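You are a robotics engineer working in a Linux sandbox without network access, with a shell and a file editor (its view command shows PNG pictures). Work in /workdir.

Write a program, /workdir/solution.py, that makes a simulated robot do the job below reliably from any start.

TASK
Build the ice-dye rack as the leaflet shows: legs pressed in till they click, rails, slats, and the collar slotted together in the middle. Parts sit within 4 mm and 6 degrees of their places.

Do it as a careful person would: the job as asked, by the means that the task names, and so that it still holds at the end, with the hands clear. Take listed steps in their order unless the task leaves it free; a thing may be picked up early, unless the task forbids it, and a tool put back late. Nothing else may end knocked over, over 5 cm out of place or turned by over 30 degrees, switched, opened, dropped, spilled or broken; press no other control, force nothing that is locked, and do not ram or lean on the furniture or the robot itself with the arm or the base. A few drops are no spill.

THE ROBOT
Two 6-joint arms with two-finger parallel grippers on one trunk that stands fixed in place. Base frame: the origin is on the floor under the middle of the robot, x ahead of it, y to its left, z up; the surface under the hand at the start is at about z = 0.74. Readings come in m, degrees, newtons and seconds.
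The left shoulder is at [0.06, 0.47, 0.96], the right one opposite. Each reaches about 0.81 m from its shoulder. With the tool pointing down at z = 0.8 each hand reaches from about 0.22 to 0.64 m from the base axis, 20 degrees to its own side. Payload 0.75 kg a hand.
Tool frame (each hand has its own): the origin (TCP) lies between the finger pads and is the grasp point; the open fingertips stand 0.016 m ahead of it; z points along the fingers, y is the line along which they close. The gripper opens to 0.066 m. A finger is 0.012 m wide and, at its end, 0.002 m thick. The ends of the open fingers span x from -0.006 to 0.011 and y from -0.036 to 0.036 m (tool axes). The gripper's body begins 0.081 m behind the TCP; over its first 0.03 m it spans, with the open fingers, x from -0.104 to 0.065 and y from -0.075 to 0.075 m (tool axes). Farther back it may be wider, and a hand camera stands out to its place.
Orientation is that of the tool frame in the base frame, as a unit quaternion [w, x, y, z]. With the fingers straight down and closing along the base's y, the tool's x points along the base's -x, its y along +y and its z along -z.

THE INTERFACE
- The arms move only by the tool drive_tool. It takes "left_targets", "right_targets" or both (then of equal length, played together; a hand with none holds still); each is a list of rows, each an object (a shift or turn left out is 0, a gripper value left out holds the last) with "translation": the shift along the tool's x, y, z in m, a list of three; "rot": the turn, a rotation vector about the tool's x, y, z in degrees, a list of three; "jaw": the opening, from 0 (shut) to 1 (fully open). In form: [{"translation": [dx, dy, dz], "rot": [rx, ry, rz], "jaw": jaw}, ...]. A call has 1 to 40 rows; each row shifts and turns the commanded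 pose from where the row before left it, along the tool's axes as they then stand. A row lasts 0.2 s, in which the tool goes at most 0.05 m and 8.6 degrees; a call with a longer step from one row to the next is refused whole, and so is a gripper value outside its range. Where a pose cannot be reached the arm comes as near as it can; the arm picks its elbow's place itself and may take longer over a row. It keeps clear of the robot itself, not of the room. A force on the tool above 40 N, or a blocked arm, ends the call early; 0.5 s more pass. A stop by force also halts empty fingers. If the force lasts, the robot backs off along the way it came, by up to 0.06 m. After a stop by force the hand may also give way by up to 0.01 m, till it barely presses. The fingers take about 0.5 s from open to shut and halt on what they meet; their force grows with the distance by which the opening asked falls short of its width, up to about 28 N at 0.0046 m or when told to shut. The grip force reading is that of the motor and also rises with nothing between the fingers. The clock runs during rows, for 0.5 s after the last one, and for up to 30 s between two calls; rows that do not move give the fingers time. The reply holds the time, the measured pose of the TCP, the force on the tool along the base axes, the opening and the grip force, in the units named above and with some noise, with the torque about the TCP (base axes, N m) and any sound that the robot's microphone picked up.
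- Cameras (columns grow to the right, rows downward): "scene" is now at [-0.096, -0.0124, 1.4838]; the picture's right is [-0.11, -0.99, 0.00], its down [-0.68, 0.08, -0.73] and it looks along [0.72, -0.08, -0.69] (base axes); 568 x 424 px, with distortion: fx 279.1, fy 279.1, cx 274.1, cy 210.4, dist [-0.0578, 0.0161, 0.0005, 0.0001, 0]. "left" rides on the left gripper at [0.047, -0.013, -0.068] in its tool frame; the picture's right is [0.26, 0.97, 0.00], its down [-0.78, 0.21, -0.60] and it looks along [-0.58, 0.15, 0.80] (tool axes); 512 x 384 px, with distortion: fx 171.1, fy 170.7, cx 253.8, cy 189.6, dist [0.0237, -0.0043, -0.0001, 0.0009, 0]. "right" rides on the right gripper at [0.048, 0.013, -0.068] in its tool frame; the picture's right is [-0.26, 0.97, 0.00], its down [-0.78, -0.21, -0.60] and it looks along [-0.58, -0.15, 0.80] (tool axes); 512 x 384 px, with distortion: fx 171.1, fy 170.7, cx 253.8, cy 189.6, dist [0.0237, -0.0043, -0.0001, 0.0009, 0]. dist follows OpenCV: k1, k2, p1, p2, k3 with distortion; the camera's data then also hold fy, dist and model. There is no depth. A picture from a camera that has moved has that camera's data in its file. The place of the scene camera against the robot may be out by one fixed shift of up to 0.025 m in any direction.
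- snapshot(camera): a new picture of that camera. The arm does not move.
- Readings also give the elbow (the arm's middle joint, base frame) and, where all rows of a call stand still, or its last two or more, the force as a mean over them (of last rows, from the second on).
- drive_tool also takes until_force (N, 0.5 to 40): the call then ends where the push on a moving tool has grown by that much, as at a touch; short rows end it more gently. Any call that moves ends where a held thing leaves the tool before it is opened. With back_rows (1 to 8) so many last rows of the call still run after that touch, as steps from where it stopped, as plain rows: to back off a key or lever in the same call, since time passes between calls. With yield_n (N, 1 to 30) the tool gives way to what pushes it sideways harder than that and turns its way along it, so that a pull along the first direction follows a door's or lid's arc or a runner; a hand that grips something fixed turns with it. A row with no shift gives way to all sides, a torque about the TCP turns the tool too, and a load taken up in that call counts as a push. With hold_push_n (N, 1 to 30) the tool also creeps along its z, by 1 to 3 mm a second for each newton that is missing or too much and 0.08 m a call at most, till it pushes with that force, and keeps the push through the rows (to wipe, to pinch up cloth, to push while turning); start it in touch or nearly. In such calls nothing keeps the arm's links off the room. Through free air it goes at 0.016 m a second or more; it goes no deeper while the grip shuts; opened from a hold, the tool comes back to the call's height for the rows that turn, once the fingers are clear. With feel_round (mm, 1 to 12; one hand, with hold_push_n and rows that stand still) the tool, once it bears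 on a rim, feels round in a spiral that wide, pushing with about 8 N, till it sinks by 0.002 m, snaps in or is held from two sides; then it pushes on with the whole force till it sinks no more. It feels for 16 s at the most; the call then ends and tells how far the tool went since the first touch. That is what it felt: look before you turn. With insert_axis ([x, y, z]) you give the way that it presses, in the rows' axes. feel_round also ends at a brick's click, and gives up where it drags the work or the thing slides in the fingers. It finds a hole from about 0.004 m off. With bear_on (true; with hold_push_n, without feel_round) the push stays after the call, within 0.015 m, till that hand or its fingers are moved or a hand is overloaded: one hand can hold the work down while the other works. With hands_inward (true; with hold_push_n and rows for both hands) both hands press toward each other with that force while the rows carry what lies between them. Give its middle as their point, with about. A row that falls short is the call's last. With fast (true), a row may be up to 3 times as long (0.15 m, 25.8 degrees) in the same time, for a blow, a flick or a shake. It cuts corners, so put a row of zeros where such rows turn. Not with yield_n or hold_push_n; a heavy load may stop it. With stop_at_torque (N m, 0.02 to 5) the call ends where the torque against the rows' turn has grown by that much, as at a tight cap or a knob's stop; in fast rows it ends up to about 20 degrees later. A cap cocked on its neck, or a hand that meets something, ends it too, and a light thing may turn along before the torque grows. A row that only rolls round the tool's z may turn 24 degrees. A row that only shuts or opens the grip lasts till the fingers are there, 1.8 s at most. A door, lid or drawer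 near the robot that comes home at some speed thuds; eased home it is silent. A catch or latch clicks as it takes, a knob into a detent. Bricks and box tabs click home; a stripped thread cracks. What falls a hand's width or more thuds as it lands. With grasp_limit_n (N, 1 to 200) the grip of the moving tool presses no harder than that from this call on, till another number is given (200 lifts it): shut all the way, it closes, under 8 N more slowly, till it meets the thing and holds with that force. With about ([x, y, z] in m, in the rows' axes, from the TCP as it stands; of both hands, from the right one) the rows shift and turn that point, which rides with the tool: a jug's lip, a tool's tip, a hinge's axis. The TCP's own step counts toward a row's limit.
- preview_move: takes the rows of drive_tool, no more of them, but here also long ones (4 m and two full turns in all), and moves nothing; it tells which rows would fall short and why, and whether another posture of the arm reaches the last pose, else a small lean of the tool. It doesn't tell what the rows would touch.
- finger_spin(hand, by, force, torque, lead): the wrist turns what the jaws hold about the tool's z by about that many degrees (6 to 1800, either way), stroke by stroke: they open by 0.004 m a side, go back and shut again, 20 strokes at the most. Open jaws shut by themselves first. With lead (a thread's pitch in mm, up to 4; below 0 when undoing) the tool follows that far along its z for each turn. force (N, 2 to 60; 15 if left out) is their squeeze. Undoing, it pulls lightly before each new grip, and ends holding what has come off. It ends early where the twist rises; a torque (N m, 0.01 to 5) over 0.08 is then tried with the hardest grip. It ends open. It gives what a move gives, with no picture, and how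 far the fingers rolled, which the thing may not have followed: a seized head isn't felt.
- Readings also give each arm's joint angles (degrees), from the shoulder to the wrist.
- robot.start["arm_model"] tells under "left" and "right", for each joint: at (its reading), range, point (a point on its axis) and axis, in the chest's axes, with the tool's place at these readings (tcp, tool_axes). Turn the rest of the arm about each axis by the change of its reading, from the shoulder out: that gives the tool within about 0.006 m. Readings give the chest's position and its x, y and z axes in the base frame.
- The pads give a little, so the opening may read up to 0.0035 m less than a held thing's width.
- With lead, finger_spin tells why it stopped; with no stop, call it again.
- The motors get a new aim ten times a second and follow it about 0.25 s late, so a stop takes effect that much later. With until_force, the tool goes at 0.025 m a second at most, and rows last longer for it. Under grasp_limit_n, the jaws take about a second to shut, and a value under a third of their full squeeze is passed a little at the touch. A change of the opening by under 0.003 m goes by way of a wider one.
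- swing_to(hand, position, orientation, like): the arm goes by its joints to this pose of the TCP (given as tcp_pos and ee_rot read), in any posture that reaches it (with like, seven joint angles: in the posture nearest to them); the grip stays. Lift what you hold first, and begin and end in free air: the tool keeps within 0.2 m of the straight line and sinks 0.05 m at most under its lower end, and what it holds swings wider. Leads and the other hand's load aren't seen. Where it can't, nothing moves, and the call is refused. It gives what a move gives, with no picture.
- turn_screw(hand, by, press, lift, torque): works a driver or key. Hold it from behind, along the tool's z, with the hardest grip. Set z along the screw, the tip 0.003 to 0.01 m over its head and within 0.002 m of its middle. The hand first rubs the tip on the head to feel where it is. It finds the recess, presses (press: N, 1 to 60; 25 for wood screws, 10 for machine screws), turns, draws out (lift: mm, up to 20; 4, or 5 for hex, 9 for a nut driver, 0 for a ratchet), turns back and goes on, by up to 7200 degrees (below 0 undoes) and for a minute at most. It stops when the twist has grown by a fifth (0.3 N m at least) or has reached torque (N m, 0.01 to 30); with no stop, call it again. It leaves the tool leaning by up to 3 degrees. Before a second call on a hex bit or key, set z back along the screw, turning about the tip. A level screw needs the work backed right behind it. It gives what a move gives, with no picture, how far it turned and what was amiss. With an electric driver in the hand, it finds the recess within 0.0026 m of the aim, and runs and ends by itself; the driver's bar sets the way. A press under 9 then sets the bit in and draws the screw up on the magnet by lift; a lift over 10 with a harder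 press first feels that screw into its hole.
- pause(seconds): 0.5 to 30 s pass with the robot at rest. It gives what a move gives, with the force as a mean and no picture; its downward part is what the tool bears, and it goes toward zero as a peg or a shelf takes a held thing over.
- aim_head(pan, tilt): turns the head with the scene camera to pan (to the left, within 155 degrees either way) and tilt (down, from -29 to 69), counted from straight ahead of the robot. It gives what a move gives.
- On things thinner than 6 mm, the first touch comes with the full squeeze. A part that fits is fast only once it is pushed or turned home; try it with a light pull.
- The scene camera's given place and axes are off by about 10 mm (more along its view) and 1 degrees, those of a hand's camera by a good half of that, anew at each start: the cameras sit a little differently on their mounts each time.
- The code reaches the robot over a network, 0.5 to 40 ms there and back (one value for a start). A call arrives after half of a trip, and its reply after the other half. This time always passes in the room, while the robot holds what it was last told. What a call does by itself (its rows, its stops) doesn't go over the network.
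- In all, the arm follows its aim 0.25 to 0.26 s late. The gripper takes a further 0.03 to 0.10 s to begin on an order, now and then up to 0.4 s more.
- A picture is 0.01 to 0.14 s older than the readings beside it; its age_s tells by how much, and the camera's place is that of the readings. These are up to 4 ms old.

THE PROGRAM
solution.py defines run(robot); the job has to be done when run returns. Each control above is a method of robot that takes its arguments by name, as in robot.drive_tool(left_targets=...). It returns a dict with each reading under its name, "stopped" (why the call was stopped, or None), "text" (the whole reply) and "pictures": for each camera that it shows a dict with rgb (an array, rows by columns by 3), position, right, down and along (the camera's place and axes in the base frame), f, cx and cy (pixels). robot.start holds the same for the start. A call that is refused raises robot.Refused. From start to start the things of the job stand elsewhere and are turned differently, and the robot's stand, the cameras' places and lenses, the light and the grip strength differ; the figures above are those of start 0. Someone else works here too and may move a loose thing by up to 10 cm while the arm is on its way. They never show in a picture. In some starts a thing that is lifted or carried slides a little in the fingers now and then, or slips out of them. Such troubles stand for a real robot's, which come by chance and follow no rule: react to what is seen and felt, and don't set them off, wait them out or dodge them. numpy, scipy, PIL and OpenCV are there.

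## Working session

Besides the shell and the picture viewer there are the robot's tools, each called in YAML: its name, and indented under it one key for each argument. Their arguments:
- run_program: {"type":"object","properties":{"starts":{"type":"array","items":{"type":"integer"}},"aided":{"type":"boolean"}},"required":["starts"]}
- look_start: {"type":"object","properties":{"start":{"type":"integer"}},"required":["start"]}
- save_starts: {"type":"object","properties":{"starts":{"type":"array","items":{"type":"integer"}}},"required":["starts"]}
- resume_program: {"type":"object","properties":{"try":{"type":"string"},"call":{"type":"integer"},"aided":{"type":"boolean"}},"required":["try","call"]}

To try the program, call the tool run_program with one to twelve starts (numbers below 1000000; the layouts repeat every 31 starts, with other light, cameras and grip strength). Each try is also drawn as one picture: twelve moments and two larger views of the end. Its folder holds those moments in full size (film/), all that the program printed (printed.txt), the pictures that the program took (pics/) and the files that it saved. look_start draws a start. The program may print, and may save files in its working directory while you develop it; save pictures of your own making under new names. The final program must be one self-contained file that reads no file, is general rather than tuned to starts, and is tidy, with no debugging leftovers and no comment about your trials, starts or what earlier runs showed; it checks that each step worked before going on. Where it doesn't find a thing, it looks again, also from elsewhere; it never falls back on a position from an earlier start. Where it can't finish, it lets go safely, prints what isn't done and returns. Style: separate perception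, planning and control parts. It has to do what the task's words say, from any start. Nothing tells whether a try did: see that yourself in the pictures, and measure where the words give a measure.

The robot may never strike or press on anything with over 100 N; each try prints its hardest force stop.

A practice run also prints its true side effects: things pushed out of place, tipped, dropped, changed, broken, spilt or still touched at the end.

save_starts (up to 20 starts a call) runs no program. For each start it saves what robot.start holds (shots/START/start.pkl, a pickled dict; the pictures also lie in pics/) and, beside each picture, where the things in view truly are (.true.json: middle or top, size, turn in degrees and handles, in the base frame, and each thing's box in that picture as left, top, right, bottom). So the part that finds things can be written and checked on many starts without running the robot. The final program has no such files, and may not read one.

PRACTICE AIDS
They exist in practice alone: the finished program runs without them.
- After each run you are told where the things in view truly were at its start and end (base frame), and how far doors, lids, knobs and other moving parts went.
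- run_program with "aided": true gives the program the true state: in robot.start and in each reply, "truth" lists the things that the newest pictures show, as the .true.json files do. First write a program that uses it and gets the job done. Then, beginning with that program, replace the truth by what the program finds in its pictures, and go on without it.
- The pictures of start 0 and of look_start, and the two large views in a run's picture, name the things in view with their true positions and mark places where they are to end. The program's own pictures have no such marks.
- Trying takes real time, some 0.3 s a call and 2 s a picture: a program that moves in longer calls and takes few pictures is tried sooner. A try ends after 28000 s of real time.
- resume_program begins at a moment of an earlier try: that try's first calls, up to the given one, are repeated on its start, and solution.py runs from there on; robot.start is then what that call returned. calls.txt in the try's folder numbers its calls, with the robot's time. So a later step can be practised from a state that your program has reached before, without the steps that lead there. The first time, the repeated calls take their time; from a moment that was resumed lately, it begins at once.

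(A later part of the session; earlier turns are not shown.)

```bash
cd /workdir && cat src/i_skills.py; sed -n 272,330p src/g_plan.py
```

```text
# ======================================================================================
# Control, part 2: taking, handing over, lowering and letting go
# ======================================================================================
def tool_pose(hand, x, y, z, inward=0, pitch=0):
    """A pose on the hand's own side, with the fingers turned inward and pitched forward from straight down."""
    side = 1 if hand == 'left' else -1
    return pose((x, side * y, z), rot(EZ * -side * inward * DEG) @ rot(EY * -pitch * DEG) @ TOOL_DOWN)


def differs(A, B, shift, turn):
    """Whether two poses differ by more than so many mm or degrees."""
    change = difference(A, B)
    return norm(change[:3]) > shift * MM or norm(change[3:]) > turn * DEG


class Approach:
    """A hand's way to a goal. tool(level) is its pose level short of the goal; points() ride with the tool.

    The soft joints are most exact in small steps that all go one way, so it never steps back.
    An upward force of more than TOUCH newtons is more than their friction accounts for.
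    """
    TOUCH = 5.0

    def __init__(self, motion, hand, tool, points):
        self.motion, self.hand, self.tool, self.points = motion, hand, tool, points
        self.level, self.up = 0.0, unit((tool(1) - tool(0.5))[:3, 3])

    def _offsets(self):
        return apply(self.motion.belief.pose(self.hand), self.points()) - apply(self.tool(self.level), self.points())

    def height(self):
        return self.level + float((self._offsets() @ self.up).mean())

    def beside(self):
        return float(np.linalg.norm(cross(self._offsets(), self.up), axis=1).max())

    def jump(self, level, opening=None):
        self.level = level
        self.motion.line(self.hand, self.tool(level), opening, rest=1)

    def creep(self, low, step=3 * MM, slack=np.inf):
        """Steps on to the level low, and till the hand is within slack of it. Returns False at a touch."""
        stalls = 0
        while stalls < 5 and (self.level > low or self.height() > low + slack):
            height = self.height()
            self.level = min(self.level, max(low, min(self.level, height) - step, height - step - 4 * MM))
            self.motion.steer(self.hand, self.tool(self.level))
            if self.motion.upthrust(self.hand) * self.up[2] > self.TOUCH:
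                return False
            stalls = stalls + 1 if self.height() > height - 0.5 * MM else 0
        return True

    def settle(self, tolerance, tries=3):
        """Steers on the spot till the hand is in line."""
        for _ in range(tries):
            if self.beside() > tolerance:
                self.level = min(self.level, self.height())
                self.motion.steer(self.hand, self.tool(self.level))
        return self.beside() <= tolerance


class Skills:
    PARKED = (0.40, 0.398, 1.0, 12)
    PUSHES = {'leg': (4, 7, 10, 13, 16, 19), 'rail': (3,), 'slat': (), 'long wall': (), 'short wall': (2, 4)}

    def __init__(self, belief, eyes, planner, motion):
        self.belief, self.eyes, self.planner, self.motion = belief, eyes, planner, motion
        self.grasp = None

    # ---- moving --------------------------------------------------------------------
    def travel(self, hand, T, opening=None, rest=1):
        self.motion.anchor(hand)
        self.motion.forget_trim(hand)
        self.motion.follow({hand: self.planner.route(hand, self.motion.joints(hand, T))}, opening, rest)
        self.motion.anchor(hand)

    def park(self, *hands):
        for hand in sorted(hands, key=lambda hand: -self.belief.pose(hand)[2, 3]):
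            T = tool_pose(hand, *self.PARKED)
            if differs(self.belief.pose(hand), T, 40, 25):
                self.travel(hand, T, rest=0)

    def draw_in(self):
        """A left arm that is turned outward may have the airer between it and the table."""
        if self.belief.q['left'][0] > 5 * DEG:
            self.park('right')
            self.eyes.sweep('scene', ['board'])
            for q in [] if self.belief.board.lost else self.planner.way_in():
                self.motion.follow({'left': [q]})

    def visit(self, hand, T):
        """Takes an open hand to a place to look from."""
        self.park(OTHER[hand])
        self.travel(hand, T, FULL_OPENING, rest=2)

    def lift(self, hand, height, pace=0.015):
        self.motion.forget_trim(hand)
        self.motion.line(hand, shifted(self.belief.pose(hand), EZ * height), pace=pace)

    def recover(self):
        """After a stop: sees what is still held, frees the other fingers, and lifts low hands clear."""
        belief = self.belief
        self.motion.rest(HANDS[0], 3)
        part = belief.held()
        holder = part.parent if part and self.still_held(part) else None
        for hand in sorted(HANDS, key=lambda hand: hand == holder):
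            if hand != holder:
                self.motion.grip(hand, belief.gap[hand] / MM + 12)
            if belief.pose(hand)[2, 3] < 0.93:
                self.lift(hand, 0.06)

    # ---- taking --------------------------------------------------------------------
    def take(self, part, way):
        """Closes a hand on the part, looking twice on the way. Fails if the part isn't as the plan had it."""
        belief, motion, hand = self.belief, self.motion, way.hand
        planned = belief.pose(part)

        def tool(gap):
            return way.backed_off(belief.pose(part), gap)

        def as_planned():
            self.eyes.look(hand, part)
            return not part.lost and not differs(belief.pose(part), planned, 12, 10)

        wide = next((o for o in (FULL_OPENING, 48) if o > way.opening and self.planner.room(tool(0.06), o, part) > 8 * MM), way.opening)
        self.travel(hand, tool(0.07), wide)
        if not as_planned():
            return False
        approach = Approach(motion, hand, tool, lambda: [EZ * 0.012])
        approach.jump(0.026, way.opening)
        if as_planned():
            if approach.creep(0.014, 6 * MM):
                approach.settle((way.opening - way.grasp.width) * MM / 5)
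                approach.creep(0, 5 * MM, slack=2.5 * MM)
            if -4.5 * MM < approach.height() < SHORTFALL[part.kind] and approach.beside() < 4.5 * MM:
                excess = motion.grip(hand, 0) - way.grasp.width
                if -5 < excess < 2:
                    return True
                motion.grip(hand, way.opening)
                if excess < 0 and part.parent not in HANDS:
                    belief.mislay(part)
            belief.loosen(part, belief.wander(part))
            self.planner.mishaps[part, way.grasp] += 0.7
        motion.forget_trim(hand)
        motion.line(hand, way.backed_off(planned, 0.07))
        return False

    def hold(self, part, way):
        """The closed fingers centre and square the part; along them it stays as it was."""
        belief, grasp = self.belief, way.grasp
        change = difference(inv(belief.pose(way.hand)) @ way.backed_off(belief.pose(part), 0), np.eye(4))
        local = nudged(np.eye(4), change * (1, 0, 1, 0, 1, 0)) @ inv(way.symmetry @ grasp.T)
        arm, unsure = lever(local[:3, 3]), 1 if grasp.start is grasp.T else 2.5
        doubt = spread(np.array([1.0, 0.2, unsure]), np.array([0.5, 0.22 * SWIVEL[part.kind] * unsure, 0.3]))
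        belief.put(part, local, arm @ doubt @ arm.T, way.hand)
        part.seat = None
        self.grasp = Grasp(inv(local), way.symmetry[:3, :3] @ grasp.approach, grasp.width, slacks=grasp.slacks)

    def holding(self, part):
        """The held part as a source for the planner."""
        self.grasp.T = self.grasp.start = inv(part.local)
        return [Held(part.parent, self.grasp)]

    def still_held(self, part):
        """Whether the fingers still stand on the part; if not, it counts as lost below the hand."""
        if part.parent in HANDS and self.belief.gap[part.parent] / MM < self.grasp.width - 5:
            print(f'A {part.kind} has slipped out of the fingers; looking for it.')
            self.belief.mislay(part)
        return part.parent in HANDS

    def pick_up(self, part, way):
        self.park(OTHER[way.hand])
        if not self.take(part, way):
            return False
        self.hold(part, way)
        self.lift(way.hand, 0.06, pace=0.012)
        return self.still_held(part)

    def hand_over(self, part, plan):
        belief, motion, giver, grasp = self.belief, self.motion, part.parent, self.grasp
        self.travel(giver, plan.meeting @ inv(part.local))
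        motion.steer(giver, plan.meeting @ inv(part.local), rest=2)
        belief.loosen(part, 0.1 * belief.wander(part))
        self.eyes.look(giver, part)
        if self.still_held(part) and self.take(part, plan.taker):
            away = -belief.pose(part)[:3, :3] @ grasp.approach
            self.hold(part, plan.taker)
            motion.grip(giver, grasp.width + grasp.slacks[0][0])
            motion.forget_trim(giver)
            motion.line(giver, shifted(belief.pose(giver), away * 0.06))
            self.park(giver)
        else:
            self.planner.mishaps[part, plan.taker.grasp] += 0.3
            self.park(plan.taker.hand)

    def drag_pan(self, plan):
        """Pinches the pan's rim and slides the pan over the board."""
        belief, motion, pan, hand = self.belief, self.motion, self.belief.pan, plan.pick.hand
        self.park(OTHER[hand])
        if not self.take(pan, plan.pick):
            return
        start, way = belief.pose(hand), (plan.seat.T - belief.pose(pan))[:3, 3] * (1, 1, 0)
        with contextlib.suppress(Stopped):
            motion.line(hand, shifted(start, way + EZ * MM), pace=0.006, rest=1)
        motion.relax(hand)
        belief.shift(pan, shifted(belief.pose(pan), (belief.pose(hand) - start)[:3, 3] * (1, 1, 0)))
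        belief.loosen(pan, belief.wander(pan))
        motion.grip(hand, plan.pick.opening)
        self.lift(hand, 0.09)

    # ---- placing -------------------------------------------------------------------
    def way_down(self, part, way, seat, offset=np.zeros(6)):
        """The held part's way into a seat. Once it is guided, it takes what guides it along to the right place."""
        def tool(height):
            T = blend(self.belief.pose(seat.base) @ seat.T, self.planner.goal(seat), ramp(height, 4 * MM, 11 * MM))
            return nudged(T @ way.symmetry, offset + np.r_[EZ * height, 0, 0, 0]) @ inv(part.local)

        return Approach(self.motion, way.hand, tool, lambda: apply(part.local, part.shape.corners))

    def lower(self, part, way, seat, offset):
        """Lines the part up over its seat and lets it down. If it doesn't get home, it is lifted clear again."""
        belief, motion, hand = self.belief, self.motion, way.hand
        approach = self.way_down(part, way, seat, offset)
        hover = approach.tool(seat.entry + HOVER)
        self.travel(hand, hover)
        belief.loosen(part, 0.1 * belief.wander(part))
        self.eyes.look(hand, belief.pan, part)
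        if not self.still_held(part) or belief.pan.lost or differs(approach.tool(seat.entry + HOVER), hover, 25, 8):
            return False
        approach.jump(seat.entry + 0.021)
        if not seat.base:
            approach.creep(0, 6 * MM, slack=2 * MM)
            return self.still_held(part)
        self.eyes.look(hand, belief.pan)
        with contextlib.suppress(Stopped):
            if (self.fit if seat.entry else self.stand)(part, seat, approach):
                return self.still_held(part)
        motion.relax(hand)
        self.lift(hand, seat.entry + 0.015 - approach.height(), pace=0.008)
        return False

    def stand(self, part, seat, approach):
        """Brings a part that nothing guides down onto its place; a few times over, if it comes out beside it."""
        for tolerance in np.array([0.9, 1.1, 1.3, 2.0]) * MM:
            if approach.creep(4 * MM):
                approach.settle(tolerance, 2)
                approach.creep(MM, slack=2 * MM)
            if approach.beside() < tolerance or approach.height() > 5 * MM:
                break
            if tolerance < 2 * MM:
                approach.jump(0.016)
        return approach.height() < 5 * MM and approach.beside() < 2.5 * MM

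    def fit(self, part, seat, approach):
        """Lets a part down into what guides it, and home. Returns whether it got there."""
        self.motion.sounds.clear()
        if approach.creep(seat.entry + 3 * MM):
            if not approach.settle(1.3 * MM) and not approach.settle(3 * MM, 1):
                return False
            free = approach.creep(3 * MM)
            if part.kind == 'leg' and approach.height() < seat.guided:
                approach.jump(-2 * MM)
            elif free:
                approach.settle(1.5 * MM, 2)
                approach.creep(-1.5 * MM, slack=2.7 * MM)
        return self.press(part, seat, approach)

    def press(self, part, seat, approach):
        """Pushes a part harder and harder, as far as its kind allows, till it is home: a leg, till it clicks."""
        def home(slack):
            return 'snap' in self.motion.sounds if part.kind == 'leg' else approach.height() < slack

        for force in self.PUSHES[part.kind]:
            if home(3 * MM) or (force > 7 and approach.height() > seat.guided):
                break
            self.motion.bear(part.parent, force, self.belief.pose(part)[:3, 3])
        return home(3.5 * MM if part.kind == 'rail' else seat.guided)

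    def ease_in(self, part, way, seat):
        """Takes a part that sits nearly right and slides it into place. Returns how it is held, or None."""
        self.park(OTHER[way.hand])
        if self.take(part, way):
            symmetry = inv(seat.T) @ seat.nearest(inv(self.belief.pose(seat.base)) @ self.belief.pose(part))
            self.hold(part, way)
            way = Way(way.hand, self.grasp, symmetry, 0.0, way.opening)
            approach = self.way_down(part, way, seat)
            approach.level = approach.height()
            with contextlib.suppress(Stopped):
                approach.creep(MM)
                approach.settle(0.9 * MM, 6)
                self.press(part, seat, approach)
            return way

    def release(self, part, way, seat):
        """Lets go, draws the hand up, and looks whether the part has settled where it should."""
        belief, motion, hand = self.belief, self.motion, way.hand
        motion.relax(hand)
        belief.attach(part, seat.base)
        belief.loosen(part, 0.1 * belief.wander(part))
        belief.loosen(belief.pan, 0.02 * belief.wander(belief.pan))
        if seat.base:
            part.seat = seat
            belief.pin(part, seat.base, seat.nearest(part.local), seat.grip())
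        motion.grip(hand, way.opening)
        self.lift(hand, 0.06)
        motion.follow({hand: []}, FULL_OPENING, rest=2)
        return self.eyes.look(hand, belief.pan, part)

    def let_go(self, part):
        """The last resort for a part with no place to go: it is lowered where the hand parks, and let go of."""
        hand = part.parent
        self.park(hand)
        bodies = (part.shape, part.local), (make_gripper(66), np.eye(4))
        with contextlib.suppress(Stopped):
            for _ in range(20):
                gap = min(self.planner.gap_to_things(shape, self.belief.pose(hand) @ T, [], 0.06) for shape, T in bodies)
                if gap < 0.012:
                    break
                self.lift(hand, 0.008 - gap)
        self.motion.grip(hand, FULL_OPENING)
        self.belief.mislay(part)
        self.lift(hand, 0.08)
    def over_pan(self, part):
        centre = apply(inv(self.belief.pose(self.belief.pan)), self.belief.pose(part)[:3, 3])
        return (np.abs(centre[:2]) < self.belief.pan.shape.half[:2]).all()

    def spots(self, part, T=None):
        return [Spot(self, hand, part, self.belief.pose(part) if T is None else T, picks_for(part.kind)) for hand in HANDS]

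    def choose(self, parts, seat):
        """The cheapest plan that brings one of the parts to the seat, or nearer to it."""
        sources, best = {part: self.spots(part) for part in parts}, NO_PLAN
        for method, worth_trying in ((self.direct, 0), (self.transfer, HANDOVER_COST), (self.relay, RELAY_COST + 2), (self.detour, 9)):
            for part in parts:
                if best.cost > worth_trying:
                    plan = copy.copy(method(part, sources[part], seat))
                    plan.cost += (part.sightings < 2) + 2 * self.covered(part)
                    best = cheapest([best, plan])
        return best

    def covered(self, part):
        """Whether another loose part lies on this one."""
        T = self.belief.pose(part)
        return any(distance(part.shape, shifted(T, EZ * 0.01), other.shape, self.belief.pose(other)) < -2 * MM
                   for other in self.belief.loose() if self.belief.pose(other)[2, 3] > T[2, 3] + 3 * MM)

    def easiest_pick(self, part):
        """A clear way to take a part, or None."""
        options = [(spot.bounds[i] + spot.grasps[i].cost, spot, i) for spot in self.spots(part) for i in np.flatnonzero(np.isfinite(spot.bounds))]
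        return next(filter(None, (spot.best(i) for _, spot, i in sorted(options, key=lambda option: option[0]))), None)

    def make_room(self, part):
        """A plan that takes away a loose part that keeps the hands from this one."""
        belief = self.belief
        others = [other for other in belief.loose() if other is not part]
        way = Planner(belief, gone=others).easiest_pick(part)
        if not way:
            return NO_PLAN
        hand, T = make_gripper(round(way.opening)), way.backed_off(belief.pose(part), 0)
        return cheapest(self.aside(other, self.spots(other), belief.pose(other)[:2, 3], [apply(T, hand.wire)])
                        for other in others if distance(hand, T, other.shape, belief.pose(other)) < 5 * MM)

    def shut_in(self, seats):
        """The parts beside the pan that will be hard to take once the seats up to their own step are filled."""
        loose = self.belief.loose()
        steps = {seat.kind: seat.step for seat in seats}

        def effort(part, last_step):
            way = Planner(self.belief, loose, [seat for seat in seats if seat.step <= last_step]).easiest_pick(part)
            return way.cost + way.grasp.cost if way else np.inf

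        return [part for part in loose if part.kind in steps and not self.over_pan(part)
                and effort(part, steps[part.kind]) > max(2.5, effort(part, 0) + 1)]

    def lids(self, part):
        """The parts of the rack's top layer, nearest first, if taking the rack down would bring a part within reach."""
        belief, point = self.belief, self.belief.pose(part)[:3, 3]
        built = [other for other in belief.things() if other.seat and other.kind != 'leg']
        if not Planner(belief, gone=built).easiest_pick(part):
            return []
        top = [other for other in built if all(other.seat.step >= each.seat.step for each in built) and not self.covered(other)]
```

```bash
cd /workdir && for n in 0 21 28; do echo == $n; grep -n -E "le2[0-9]|mislay|slip" tmp/mockrun/debug$n.txt | grep -v " look " | cut -c1-200 | head -14; grep END tmp/mockrun/debug$n.txt | cut -c1-150| head -12; done
```

```text
== 0
14:  14.2    2  > move plan c0.8 le20 l[site [-2.6  0.  13.4] lean -45 open 40 c0.0] -> l[site [-2.6  0.  13.4] lean -45 open 40 c0.2] seat(leg -105 -68)
15:  16.7    2   > take le20 l[site [-2.6  0.  13.4] lean -45 open 40 c0.0]
115: 100.5    4  > move plan c0.3 le20 l[site [-1.1  0.  13.9] lean -30 open 40 c0.0] -> l[site [-1.1  0.  13.9] lean -30 open 40 c0.0] seat(leg 105 68)
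116: 101.8    4   > take le20 l[site [-1.1  0.  13.9] lean -30 open 40 c0.0]
126: 111.5    4   > deliver le20 seat(leg 105 68)
127: 111.5    4    > lower le20 l[site [ 0.5  0.9 13.9] lean -30 open 40 c0.0] seat(leg 105 68) [-0. -0. -0. -0. -0. -0.]
135: 119.3    4     STOPPED slip
144: 128.5    4  > move plan c1.0 le20 r[site [ 2.  0. 11.] lean 0 open 40 c0.0] -> r[site [ 2.  0. 11.] lean 0 open 40 c0.0] seat(leg 105 68)
145: 128.5    4   > take le20 r[site [ 2.  0. 11.] lean 0 open 40 c0.0]
155: 138.0    4   > deliver le20 seat(leg 105 68)
156: 138.0    4    > lower le20 r[site [ 2.  0. 11.] lean -0 open 40 c0.0] seat(leg 105 68) [ 0.  0. -0.  0. -0.  0.]
169: 149.1    4     STOPPED slip
177: 153.5    6  > move plan c6.2 le20 r[site [-11.5   0.  -25. ] lean -15 open 40 c1.3] HANDOVER -> l[site [-9.1  0.  23.9] lean 45 open 40 c0.0] seat(leg 105 68)
178: 153.5    6   > take le20 r[site [-11.5   0.  -25. ] lean -15 open 40 c1.3]
  51.5    2     DESCENDED True h -2.0 beside 0.0 ['snap']
  83.7    3     DESCENDED True h -2.0 beside 0.0 ['snap']
 119.3    4     DESCENDED None h 16.4 beside 0.0 []
 149.1    4     DESCENDED None h 3.0 beside 0.0 []
 260.4   27     DESCENDED True h -2.0 beside 0.0 ['snap']
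 273.7   55  END le17 seat(leg 105 -68) [0. 0. 0.]
 273.7   55  END le18 seat(leg -105 68) [-0. -0. -0.]
 273.7   55  END le19 seat(leg -105 -68) [-0.  0. -0.]
== 21
28:  24.4   56     STOPPED slip
52:  48.3   57     STOPPED slip
99:  73.6   67  > move plan c0.1 le20 r[site [ 0.7  0.  13. ] lean -15 open 40 c0.0] -> r[site [ 0.7  0.  13. ] lean -15 open 40 c0.0] seat(leg -105 68)
100:  73.6   67   > take le20 r[site [ 0.7  0.  13. ] lean -15 open 40 c0.0]
110:  83.7   67   > deliver le20 seat(leg -105 68)
111:  83.7   67    > lower le20 r[site [ 0.5  0.5 13. ] lean -15 open 40 c0.0] seat(leg -105 68) [-0. -0. -0. -0. -0.  0.]
129:  97.6   67    > release le20 r[site [ 0.5  0.5 13. ] lean -15 open 40 c0.0] seat(leg -105 68)
134: 101.2   67    ACCEPT? le20 [ 0.  0. -0.] 0.0 mm 0.0 deg
157: 116.2   75     STOPPED slip
180: 135.4   75     STOPPED slip
299: 231.1   99     STOPPED slip
321: 238.5  117   > inspect le21
342: 244.7  135   > inspect le21
347: 247.8  135  < pan_place (seat(leg 105 -68) seat(leg 105 68) seat(rail 0 -68) seat(rail 0 68) seat(slat -72 0) seat(slat -36 0) seat(slat 0 0) seat(slat 36 0) seat(slat 72 0) seat(long wall 0 -46)
  48.3   57     DESCENDED None h 28.4 beside 0.0 []
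  97.6   67     DESCENDED True h -2.0 beside 0.0 ['snap']
 116.2   75     DESCENDED None h 31.4 beside 0.0 []
 135.4   75     DESCENDED None h 31.4 beside 0.0 []
 163.0   76     DESCENDED True h -2.0 beside 0.0 ['snap']
 231.1   99     DESCENDED None h 4.4 beside 0.0 []
 257.3  176  END le17 seat(leg -105 -68) [ 0.  0. -0.]
 257.3  176  END le20 seat(leg -105 68) [-0. -0.  0.]
== 28
27:  25.4  177     STOPPED slip
186: 184.5  182     STOPPED slip
198: 188.1  193  > move plan c1.7 le20 r[site [ 5.4  0.  10.6] lean 45 open 40 c1.1] -> r[site [ 5.4  0.  10.6] lean 45 open 40 c0.0] seat(leg 105 -68)
199: 188.1  193   > take le20 r[site [ 5.4  0.  10.6] lean 45 open 40 c1.1]
211: 201.1  203  > move plan c1.7 le20 r[site [-2.6  0.  13.4] lean -45 open 40 c1.0] -> r[site [-2.6  0.  13.4] lean -45 open 40 c0.1] seat(leg 105 -68)
212: 201.1  203   > take le20 r[site [-2.6  0.  13.4] lean -45 open 40 c1.0]
232: 217.5  214  > move plan c3.0 le20 r[site [ 5.4  0.  10.6] lean 45 open 40 c1.1] -> r[site [ 5.4  0.  10.6] lean 45 open 40 c0.0] seat(leg 105 -68)
233: 217.5  214   > take le20 r[site [ 5.4  0.  10.6] lean 45 open 40 c1.1]
243: 230.2  214   > deliver le20 seat(leg 105 -68)
244: 230.2  214    > lower le20 r[site [ 4.7 -2.7 10.6] lean 45 open 40 c0.0] seat(leg 105 -68) [-0. -0.  0.  0.  0. -0.]
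262: 249.8  214    > release le20 r[site [ 4.7 -2.7 10.6] lean 45 open 40 c0.0] seat(leg 105 -68)
267: 253.6  214    ACCEPT? le20 [-0.  0. -0.] 0.0 mm 0.0 deg
324: 261.6  274  END le20 seat(leg 105 -68) [-0.  0. -0.]
 129.6  182     DESCENDED True h -2.0 beside 0.0 ['snap']
 161.6  182     DESCENDED True h -2.0 beside 0.0 ['snap']
 184.5  182     DESCENDED None h 25.4 beside 0.0 []
 249.8  214     DESCENDED True h -2.0 beside 0.0 ['snap']
 261.6  274  END le18 seat(leg -105 68) [ 0.  0. -0.]
 261.6  274  END le19 seat(leg -105 -68) [ 0. -0.  0.]
 261.6  274  END le20 seat(leg 105 -68) [-0.  0. -0.]
```

```bash
cd /workdir && awk '/TEST DROP/{f=1} f' runs/049_start1130/debug.txt | grep -v -E " look " | cut -c1-170 | head -120
```

```text
 228.3   32    TEST DROP ra2 [437.3  46.5 785.1]
 229.2   32    < grip left 26 = 26.2
 232.6   32    < grip left 0 = 0
 232.6   32  > recover
 234.7   32   < grip left 12 = 12
 237.0   32   < grip right 77.5 = 65.5
 237.0   32  > search
 239.2   36  < search = True
 239.2   36  > review 3
 251.0   37  > move plan c3.2 ra2 l[site [-34.   0.   8.] askew lean 0 open 40 c1.5] -> l[site [-34.   0.   8.] askew lean 0 open 40 c0.3] seat(rail 0 -68)
 255.9   37   > take ra2 l[site [-34.   0.   8.] askew lean 0 open 40 c1.5]
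 258.7   37    ANCHOR left adrift moved [ 0.6 -0.7 -1.4]
 261.9   37    steer z786.7 err [-0.1 -1.   0.7] [-0.1  0.1 -0. ] F [-5.   5.4  1.7]
 262.6   38    steer z781.0 err [0.4 0.2 1.7] [ 0. -0. -0.] F [-4.5  5.6  2.1]
 263.3   38    steer z776.2 err [-0.6 -0.1 -1.1] [ 0. -0.  0.] F [-5.   4.2  1.6]
 264.1   38    steer z770.3 err [-0.5  0.5  0.2] [ 0.1 -0.2 -0.1] F [-5.9  7.4  4.6]
 264.8   38    steer z767.5 err [ 1.1 -0.7  3.1] [-0.2 -0.   0. ] F [-7.4  8.6  7.6]
 270.4   38    < grip left 0 = 24
 271.3   38    < grip left 40 = 39.6
 272.8   38   < take = False
 272.8   38  < move = True
 272.8   43  > move plan c2.8 ra2 l[site [2. 0. 8.] askew lean 0 open 40 c1.4] -> l[site [2. 0. 8.] askew lean 0 open 40 c0.0] seat(rail 358 280)
 272.8   43   > take ra2 l[site [2. 0. 8.] askew lean 0 open 40 c1.4]
 282.9   44    steer z787.5 err [ 2.1 -3.2  3.4] [-0.4 -0.6 -0.2] F [ 1.5 -1.5  1.9]
 283.6   44    steer z781.8 err [ 2.2 -1.8  2.9] [-0.6 -0.5 -0.1] F [ 1.7 -1.2  1.5]
 284.4   44    steer z777.0 err [-0.9 -0.5  0.3] [-0.1  0.1 -0. ] F [-0.6  0.9  2.9]
 285.1   44    steer z772.1 err [-1.7  1.4 -0.9] [0.2 0.3 0. ] F [-6.3  5.8  3.3]
 285.8   44    steer z768.3 err [-0.3  1.1  3.3] [0.2 0.3 0.4] F [-8.4 10.4  8. ]
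 291.4   44    < grip left 0 = 24
 292.3   44    < grip left 40 = 39.4
 293.9   44   < take = False
 293.9   44  < move = True
 293.9   49  > move plan c2.1 ra2 l[site [20.  0.  8.] askew lean 0 open 40 c0.6] -> l[site [20.  0.  8.] askew lean 0 open 40 c0.0] seat(rail 358 280)
 293.9   49   > take ra2 l[site [20.  0.  8.] askew lean 0 open 40 c0.6]
 302.9   50    steer z786.6 err [0.3 0.2 0.8] [-0.   0.  -0.1] F [-6.6  7.   1.8]
 303.6   50    steer z781.8 err [ 0.   0.1 -0.2] [-0.   0.  -0.1] F [-6.   6.   1.5]
 304.3   50    steer z776.9 err [ 0.  -0.8  0.5] [-0.   0.  -0.1] F [-7.1  6.8  1.4]
 305.1   50    steer z772.1 err [ 0.7 -0.2  0.4] [ 0.1 -0.  -0.1] F [-6.4  5.9  2.1]
 305.8   50    steer z768.3 err [ 1.1 -0.2  2.9] [-0.1 -0.3  0.1] F [-4.8  6.5  5.9]
 311.3   50    < grip left 0 = 24
 312.3   50    < grip left 40 = 39.8
 313.8   50   < take = False
 313.8   50  < move = True
 313.8   54  > move plan c1.8 ra2 l[site [16.3  0.  10. ] lean -15 open 40 c1.5] -> l[site [16.3  0.  10. ] lean -15 open 40 c0.0] seat(rail 358 280)
 313.8   54   > take ra2 l[site [16.3  0.  10. ] lean -15 open 40 c1.5]
 321.5   54    steer z788.1 err [-0.3  0.1 -0.9] [0.  0.2 0.1] F [-3.5  6.   2.1]
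 322.3   54    steer z784.8 err [ 0.6 -1.6  1.7] [-0.3 -0.2 -0.1] F [-0.9  1.1  1.9]
 323.0   54    steer z779.8 err [ 0.9 -1.1  1.9] [-0.2 -0.4 -0.2] F [-0.4  2.9  0.9]
 323.8   54    steer z774.8 err [ 0.6 -0.5  1.4] [-0.1 -0.4 -0.1] F [ 1.8 -1.7  1.8]
 324.5   54    steer z770.8 err [ 0.1 -0.4  1. ] [-0.1 -0.2  0. ] F [ 0.6 -1.3  4.1]
 330.0   54    < grip left 0 = 20.6
 331.0   54    < grip left 40 = 39.1
 332.5   54   < take = False
 332.5   55   < pan_place (seat(rail 0 -68) seat(slat -72 0) seat(slat -36 0) seat(slat 0 0) seat(slat 36 0) seat(slat 72 0) seat(long wall 0 -46) seat(long wall 0 46) se
 332.5   55  < move = True
 332.5   56  > move plan c1.7 ra2 l[site [-37.7   0.   10. ] lean -15 open 40 c1.5] -> l[site [-37.7   0.   10. ] lean -15 open 40 c0.0] seat(rail 0 -68)
 332.5   56   > take ra2 l[site [-37.7   0.   10. ] lean -15 open 40 c1.5]
 338.2   56    steer z789.4 err [-0.3 -0.2  1.3] [-0.1 -0.   0.1] F [ 1.6 -1.6  1.8]
 339.0   56    steer z784.0 err [-0.4 -0.1 -0.2] [-0.2 -0.   0. ] F [ 1.4 -1.9  1.3]
 339.7   56    steer z778.7 err [-0.4  0.2  0.3] [-0.  -0.1 -0.1] F [ 0.9 -2.4  2.3]
 340.5   56    steer z773.7 err [-1.   1.  -1.5] [0.1 0.2 0.1] F [-0.6  0.1  2.2]
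 341.2   56    steer z770.0 err [-0.6  0.5  1.2] [0.1 0.1 0.1] F [-2.   2.8  5.4]
 346.7   56    < grip left 0 = 20.6
 347.7   56    < grip left 40 = 39.1
 349.2   56   < take = False
 349.2   56  < move = True
 349.2   58  > move plan c2.5 ra2 l[site [-52.   0.   8.] askew lean 0 open 40 c0.7] -> l[site [-52.   0.   8.] askew lean 0 open 40 c0.1] seat(rail 0 -68)
 349.2   58   > take ra2 l[site [-52.   0.   8.] askew lean 0 open 40 c0.7]
 355.1   59    steer z785.6 err [ 0.2 -0.1  1. ] [ 0.  -0.2  0.1] F [-3.4  4.   1.7]
 355.9   59    steer z781.3 err [ 0.4 -0.9 -0.5] [ 0.1 -0.1 -0.2] F [-5.2  6.   1.4]
 356.6   59    steer z775.8 err [ 0.1 -0.1 -0. ] [ 0.1  0.  -0.2] F [-3.5  4.1  1.2]
 357.3   59    steer z771.0 err [ 0.4 -1.1  0.6] [-0.2 -0.2 -0.1] F [-2.6  2.   1.6]
 358.1   59    steer z767.8 err [ 1.  -1.5  2.8] [-0.5 -0.2 -0.1] F [-3.7  3.9  3.9]
 363.6   59    < grip left 0 = 24
 364.6   59    < grip left 40 = 39.6
 366.1   59   < take = False
 366.1   59  < move = True
 366.1   60  > move plan c2.1 ra2 l[site [-1.7  0.  10. ] askew lean -15 open 40 c0.7] -> l[site [-1.7  0.  10. ] askew lean -15 open 40 c0.1] seat(rail 0 -68)
 366.1   60   > take ra2 l[site [-1.7  0.  10. ] askew lean -15 open 40 c0.7]
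 366.1   60    ANCHOR left adrift moved [-0.1  1.6  0.4]
 372.6   61    steer z787.5 err [ 1.  -0.6  0.2] [-0.3 -0.4 -0.2] F [-3.6  5.5  1. ]
 373.4   61    steer z783.1 err [-0.7 -0.2 -0.4] [ 0.1 -0.2 -0.1] F [-4.4  4.5  1.8]
 374.1   61    steer z777.9 err [-0.8  0.6  0. ] [0.2 0.1 0. ] F [-4.3  5.   1.8]
 374.8   61    steer z773.0 err [-0.2  0.3  0. ] [ 0.3  0.1 -0.1] F [-4.8  5.   1.3]
 375.6   61    steer z769.6 err [ 1.  -0.5  2.4] [ 0.2 -0.1 -0.1] F [-5.4  6.   5.7]
 381.1   61    < grip left 0 = 24
 382.0   61    < grip left 40 = 40.1
 383.6   61   < take = False
 383.6   61  < move = True
 383.6   62  > move plan c1.9 ra2 l[site [-19.7   0.   10. ] askew lean -15 open 40 c0.5] -> l[site [-19.7   0.   10. ] askew lean -15 open 40 c0.0] seat(rail 0 -68)
 383.6   62   > take ra2 l[site [-19.7   0.   10. ] askew lean -15 open 40 c0.5]
 388.8   63    steer z789.1 err [ 1.3 -0.2  0.9] [-0.2  0.   0.5] F [-4.   3.7  2.1]
 389.6   63    steer z783.8 err [ 0.3  0.6 -0.9] [-0.2  0.3  0.1] F [-3.3  4.9  1.5]
 390.3   63    steer z778.3 err [-0.3  0.6 -0.5] [-0.   0.2 -0.1] F [-4.5  4.2  1.9]
 391.3   63    steer z773.1 err [ 0.6 -0.6 -0.7] [-0.1  0.  -0.1] F [-2.9  4.3  2.5]
 392.0   63    steer z770.3 err [ 0.6 -1.4  1.9] [-0.1 -0.3 -0.1] F [-4.1  4.   3.7]
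 397.5   63    < grip left 0 = 24
 398.5   63    < grip left 40 = 40.1
 400.0   63   < take = False
 400.0   63   < pan_place (seat(rail 0 -68) seat(slat -72 0) seat(slat -36 0) seat(slat 0 0) seat(slat 36 0) seat(slat 72 0) seat(long wall 0 -46) seat(long wall 0 46) se
 400.0   63  < move = True
 400.0   64  > move plan c1.9 ra2 l[site [-55.7   0.   10. ] lean -15 open 40 c1.4] -> l[site [-55.7   0.   10. ] lean -15 open 40 c0.0] seat(rail 0 -68)
 400.0   64   > take ra2 l[site [-55.7   0.   10. ] lean -15 open 40 c1.4]
 405.4   65    steer z790.5 err [ 0.2 -0.5 -0.1] [-0.2  0.4  0. ] F [-0.2 -0.7  2. ]
 406.1   65    steer z784.5 err [ 0.6 -0.1  0.7] [-0.1 -0.2  0.2] F [ 1.  -1.7  1.6]
 406.9   65    steer z779.5 err [-0.1  0.1 -0.3] [-0.  -0.1 -0. ] F [ 1.3 -1.2  2.4]
 407.6   65    steer z774.2 err [-0.4  0.1  0.3] [-0.1 -0.1 -0.1] F [ 1.1 -2.5  1.8]
 408.3   65    steer z770.5 err [-0.2  0.2  0.6] [-0.2 -0.2  0.1] F [0.4 0.8 4.8]
 413.9   65    < grip left 0 = 20.6
 414.8   65    < grip left 40 = 39.1
 416.4   65   < take = False
 416.4   65  < move = True
 416.4   66  > move plan c2.4 ra2 l[site [38.  0.  8.] askew lean 0 open 40 c0.6] -> l[site [38.  0.  8.] askew lean 0 open 40 c0.3] seat(rail 0 -68)
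 416.4   66   > take ra2 l[site [38.  0.  8.] askew lean 0 open 40 c0.6]
 426.3   66    steer z786.7 err [ 0.1  0.6 -0.7] [ 0.2  0.  -0.2] F [-5.7  5.3  1.5]
 427.1   66    steer z782.1 err [-0.1 -0.1  0.6] [ 0.1  0.  -0.3] F [-5.1  5.8  2.8]
 427.9   66    steer z777.3 err [ 2.6 -2.2  3.5] [-0.7 -0.6  0.2] F [-0.7  0.8  1.2]
 428.6   66    steer z772.4 err [ 0.1 -0.4 -1. ] [-0.2 -0.  -0. ] F [-4.3  5.5  1.6]
 429.4   66    steer z768.5 err [ 0.6 -0.3  2.4] [-0.1 -0.1  0.3] F [-6.2  8.3  4.3]
 434.9   67    < grip left 0 = 23.5
```

```bash
cd /workdir && sed -n 170,260p tmp/mockrun/debug0.txt | grep -v -E " look |steer" | cut -c1-200 | head -60; grep -n "le21" tmp/mockrun/debug0.txt | cut -c1-100 | head -3; tail -22 tmp/mockrun/debug0.txt | cut -c1-150
```

```text
 149.1    4     DESCENDED None h 3.0 beside 0.0 []
 151.1    4    < lower = False
 151.1    4  < move = True
 151.1    4  > search
 151.1    4   ANCHOR right adrift moved [0. 0. 0.]
 153.5    4  < search = True
 153.5    6  > move plan c6.2 le20 r[site [-11.5   0.  -25. ] lean -15 open 40 c1.3] HANDOVER -> l[site [-9.1  0.  23.9] lean 45 open 40 c0.0] seat(leg 105 68)
 153.5    6   > take le20 r[site [-11.5   0.  -25. ] lean -15 open 40 c1.3]
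 161.9    6    < grip right 0 = 0
 162.6    6    < grip right 40 = 40
 164.1    6   < take = False
 164.1    6  < move = True
 164.1    6  > search
 164.1    6  < search = True
 164.1    9  > move plan cinf None None -> None None
 164.1    9  < move = False
 164.1   12  > move plan cinf None None -> None None
 164.1   12  < move = False
 164.1   12  > move plan c1.3 le18 r[site [-1.1  0.  13.9] lean -30 open 40 c0.1] -> r[site [-1.1  0.  13.9] lean -30 open 40 c0.0] seat(leg -105 68)
 164.1   12   > take le18 r[site [-1.1  0.  13.9] lean -30 open 40 c0.1]
 175.1   12    < grip right 0 = 0
 175.8   12    < grip right 40 = 40
 177.3   12   < take = False
 177.3   12  < move = True
 177.3   12  > search
 181.8   12   ANCHOR right adrift moved [0. 0. 0.]
 181.8   12  < search = True
 181.8   14  > move plan c6.2 le18 r[site [-11.5   0.  -25. ] lean -15 open 40 c1.3] HANDOVER -> l[site [-9.1  0.  23.9] lean 45 open 40 c0.0] seat(leg 105 68)
 181.8   14   > take le18 r[site [-11.5   0.  -25. ] lean -15 open 40 c1.3]
 190.3   14    < grip right 0 = 16.5
 190.3   14   < take = True
 191.8   14   > deliver le18 seat(leg 105 68)
 191.8   15    > hand_over le18 plan c3.8 le18 r[site [-11.5   0.  -25. ] lean -15 open 0 c0.0] HANDOVER -> l[site [-9.1  0.  23.9] lean 45 open 40 c0.0] seat(leg 105 68)
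 196.0   15     > take le18 l[site [-9.1  0.  23.9] lean 45 open 38 c0.0]
 196.0   15      ANCHOR left adrift moved [0. 0. 0.]
 204.9   15      < grip left 0 = 16.5
 204.9   15     < take = True
 205.6   15     < grip right 40 = 40
 207.1   15     STOPPED force
 207.1   15  > recover
 208.9   15   < grip right 52 = 52
 208.9   15  > put_down le18
 208.9   15   > deliver le18 seat(leg 454 124)
 208.9   15    > lower le18 l[site [ 4.5  7.8 23.9] lean 45 open 40 c0.1] seat(leg 454 124) [ 0. -0. -0. -0.  0. -0.]
 208.9   15     ANCHOR left adrift moved [0. 0. 0.]
 217.0   15    < lower = True
 217.0   15    > release le18 l[site [ 4.5  7.8 23.9] lean 45 open 40 c0.1] seat(leg 454 124)
 218.4   15     < grip left 40 = 40
 220.6   15    < release = 
 220.6   18  > move plan cinf None None -> None None
 220.6   18  < move = False
 220.6   20  > move plan cinf None None -> None None
 220.6   20  < move = False
175: 153.5    4   look 32 right bo0:0.90/1.0 d[0. 0. 0.] [0. 0. 0.] pa1:0.90/1.0 d[0. 0. 0.] [0. 0. 
179: 156.4    6    look 33 right le20:0.90/1.0 d[0. 0. 0.] [0. 0. 0.] pa1:0.90/1.0 d[0. 0. 0.] [0. 0
180: 157.7    6    look 34 right le20:0.90/1.0 d[0. 0. 0.] [0. 0. 0.] pa1:0.90/1.0 d[0. 0. 0.] [0. 0
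 269.9   47  < move = False
 269.9   47  > rethink
 269.9   47   > inspect le21
 271.0   47    look 54 right bo0:0.90/1.0 d[0. 0. 0.] [0. 0. 0.] pa1:0.90/1.0 d[0. 0. 0.] [0. 0. 0.] ra2:0.90/1.0 ra3:0.90/1.0 lo4:0.90/1.0 lo5:0.90/1
 271.0   47   > search
 271.0   47   < search = True
 271.0   47  < rethink = True
 271.0   48  < pan_place (seat(leg 105 68) seat(rail 0 -68) seat(rail 0 68) seat(slat -72 0) seat(slat -36 0) seat(slat 0 0) seat(slat 36 0) seat(slat
 271.0   50  > move plan cinf None None -> None None
 271.0   50  < move = False
 271.0   52  > move plan cinf None None -> None None
 271.0   52  < move = False
 271.0   55  > move plan cinf None None -> None None
 271.0   55  < move = False
 271.0   55  > move plan cinf None None -> None None
 271.0   55  < move = False
 271.0   55  > rethink
 271.0   55  < rethink = False
 271.0   55  > finish
 273.7   55  END le17 seat(leg 105 -68) [0. 0. 0.]
 273.7   55  END le18 seat(leg -105 68) [-0. -0. -0.]
 273.7   55  END le19 seat(leg -105 -68) [-0.  0. -0.]
```

```bash
cd /workdir && grep -n "pan_place" runs/049_start1130/debug.txt | sed 's/(seat.*))//' | rev | cut -c1-160 | rev | head; cat tmp/g4.py; cat tmp/g3.py; grep -n "def make_bite" -A12 src/b_shapes.py; grep -n "def distance" -A32 src/b_shapes.py
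```

```text
exec(open('/workdir/tmp/lk.py').read().split("if __name__")[0])
b,v,truth=replay('047_start1143',128)
seats=leaflet_seats(b.pan)
for p in b.parts:
    if p.seat: p.seat=min(seats,key=lambda s:norm(s.T-p.seat.T))
op=[s for s in seats if s not in [p.seat for p in b.parts]]
pl=Planner(b); part=b.parts[7]
print(b.pose(part),[t for t in truth if 'short' in t['name'] and t['centre'][2]<0.83][0]['tilt'])
for sp in pl.spots(part):
    print(sp.hand,np.isfinite(sp.bounds).sum(),len(sp.bounds))
    L=[]
    for i in np.flatnonzero(np.isfinite(sp.bounds)):
        g=sp.grasps[i]; t=sp.costs[i].argmin()
        L.append((round(pl.room(sp.tools[i,t],min(66,g.width+g.slacks[-1][0]),part)*1000,1),g.T[:3,3]*1000,g.approach,sp.tools[i,t][:3,2],round(sp.bounds[i],1)))
    for l in sorted(L,key=lambda l:-l[0])[:6]: print(l)
print(pl.easiest_pick(part), pl.lids(part))
grid([overlay(v,2,(100,60,420,330))],1)
p=pl.choose([part],op[0]); print(p.cost,p.taker,p.seat.T,p.pick.grasp.T[:3,3],p.pick.tool(b.pose(part))[:3,2])
b.shift(part,p.seat.T); p=pl.choose([part],op[0]); print(p.cost,p.taker,p.seat.T)
exec(open('/workdir/tmp/lk.py').read().split("if __name__")[0])
b,v,truth=replay('046_start1137',50)
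seats=leaflet_seats(b.pan)
for p in b.parts:
    if p.seat: p.seat=min(seats,key=lambda s:norm(s.T-p.seat.T))
op=[s for s in seats if s not in [p.seat for p in b.parts]]
pl=Planner(b); part=b.parts[2]; now=b.pose(b.pan)
print(distance(b.pan.shape,now,part.shape,b.pose(part),0.04))
T=pl.pan_place(op,part); print((T-now)[:3,3]*1000,pl.in_the_way(T),[nm(p) for p in pl.in_the_way(T)])
print(pl.direct(b.pan,pl.spots(b.pan),Seat('pan',T)).cost)
b.shift(b.pan,T); print(pl.choose([part],op[0]).cost)
293:def make_bite(gap):
294-    """The space that the fingertips sweep as they close from an opening in mm."""
295-    shape = Shape('dark', (20, 66, 32), grain=3.0)
296-    shape.box((0, -gap / 2, 0), (10, gap / 2, 13))
297-    return shape.finish()
298-
299-
300-NOTCH_PITCH = 36 * MM
301-SHAPES = {'board': make_board(), 'pan': make_pan(), 'leg': make_leg(), 'rail': make_rail(), 'slat': make_slat(),
302-          'long wall': make_wall('blue', 180, 66, 1), 'short wall': make_wall('orange', 136, 46, -1)}
303-FITTINGS, LEAFLET = make_fittings(), make_leaflet()
304-AIRER_POST = np.array([-0.19, 0.70, 0.48])  # from the board, at the height of the left forearm
305-COUNTS = {'board': 1, 'pan': 1, 'rail': 2, 'long wall': 2, 'short wall': 2, 'slat': 5, 'leg': 4}
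125:def distance(a, A, b, B, beyond=0.02):
126-    """Roughly the gap between shapes a and b at poses A and B, up to beyond; negative if they overlap."""
127-    gap = beyond
128-    if norm(A[:3, 3] - B[:3, 3]) < a.radius + b.radius + beyond:
129-        for one, other, T in ((a, b, inv(B) @ A), (b, a, inv(A) @ B)):
130-            points = apply(T, one.wire)
131-            points = points[((points > other.low - beyond) & (points < other.high + beyond)).all(1)]
132-            if len(points):
133-                gap = min(gap, float(other.clearance(points).min()))
134-    return gap
135-
136-
137-def coincide(shape, A, B):
138-    """Whether two parts of one shape would have to pass through each other."""
139-    core = np.linspace(-0.8, 0.8, 17)[:, None] * shape.half * (shape.half == shape.half.max())
140-    return shape.clearance(apply(inv(A) @ B, core)).min() < 0.3 * shape.half.min()
141-
142-
143-def tooth(x0, x1, z0, z1, chamfer=2.1):
144-    """A chamfered tooth's profile from its right foot to its left foot."""
145-    return [(x1, z0), (x1, z1 - chamfer), (x1 - chamfer, z1), (x0 + chamfer, z1), (x0, z1 - chamfer), (x0, z0)]
146-
147-
148-def make_rail():
149-    shape = Shape('green', (236, 18, 22))
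150-    floor, pitch, notch = 3.0, NOTCH_PITCH / MM, 6.4
151-    spans = [(2 * pitch + notch, 2 * pitch + notch + 13.8)] + [(k * pitch + notch, (k + 1) * pitch - notch) for k in (1, 0)]
152-    spans += [(-b, -a) for a, b in reversed(spans)]
153-    teeth = [tooth(a, b, floor, 11) for a, b in spans]
154-    shape.prism([(-118, -11), (118, -11), (118, floor)] + sum(teeth, []) + [(-118, floor)], 18)
155-    shape.box((-118, -9, -11), (118, 9, floor))
156-    for profile in teeth:
157-        shape.slab([(x, z - 2 * (z == floor)) for x, z in profile], 18)bash: rev: command not found
bash: rev: command not found
```

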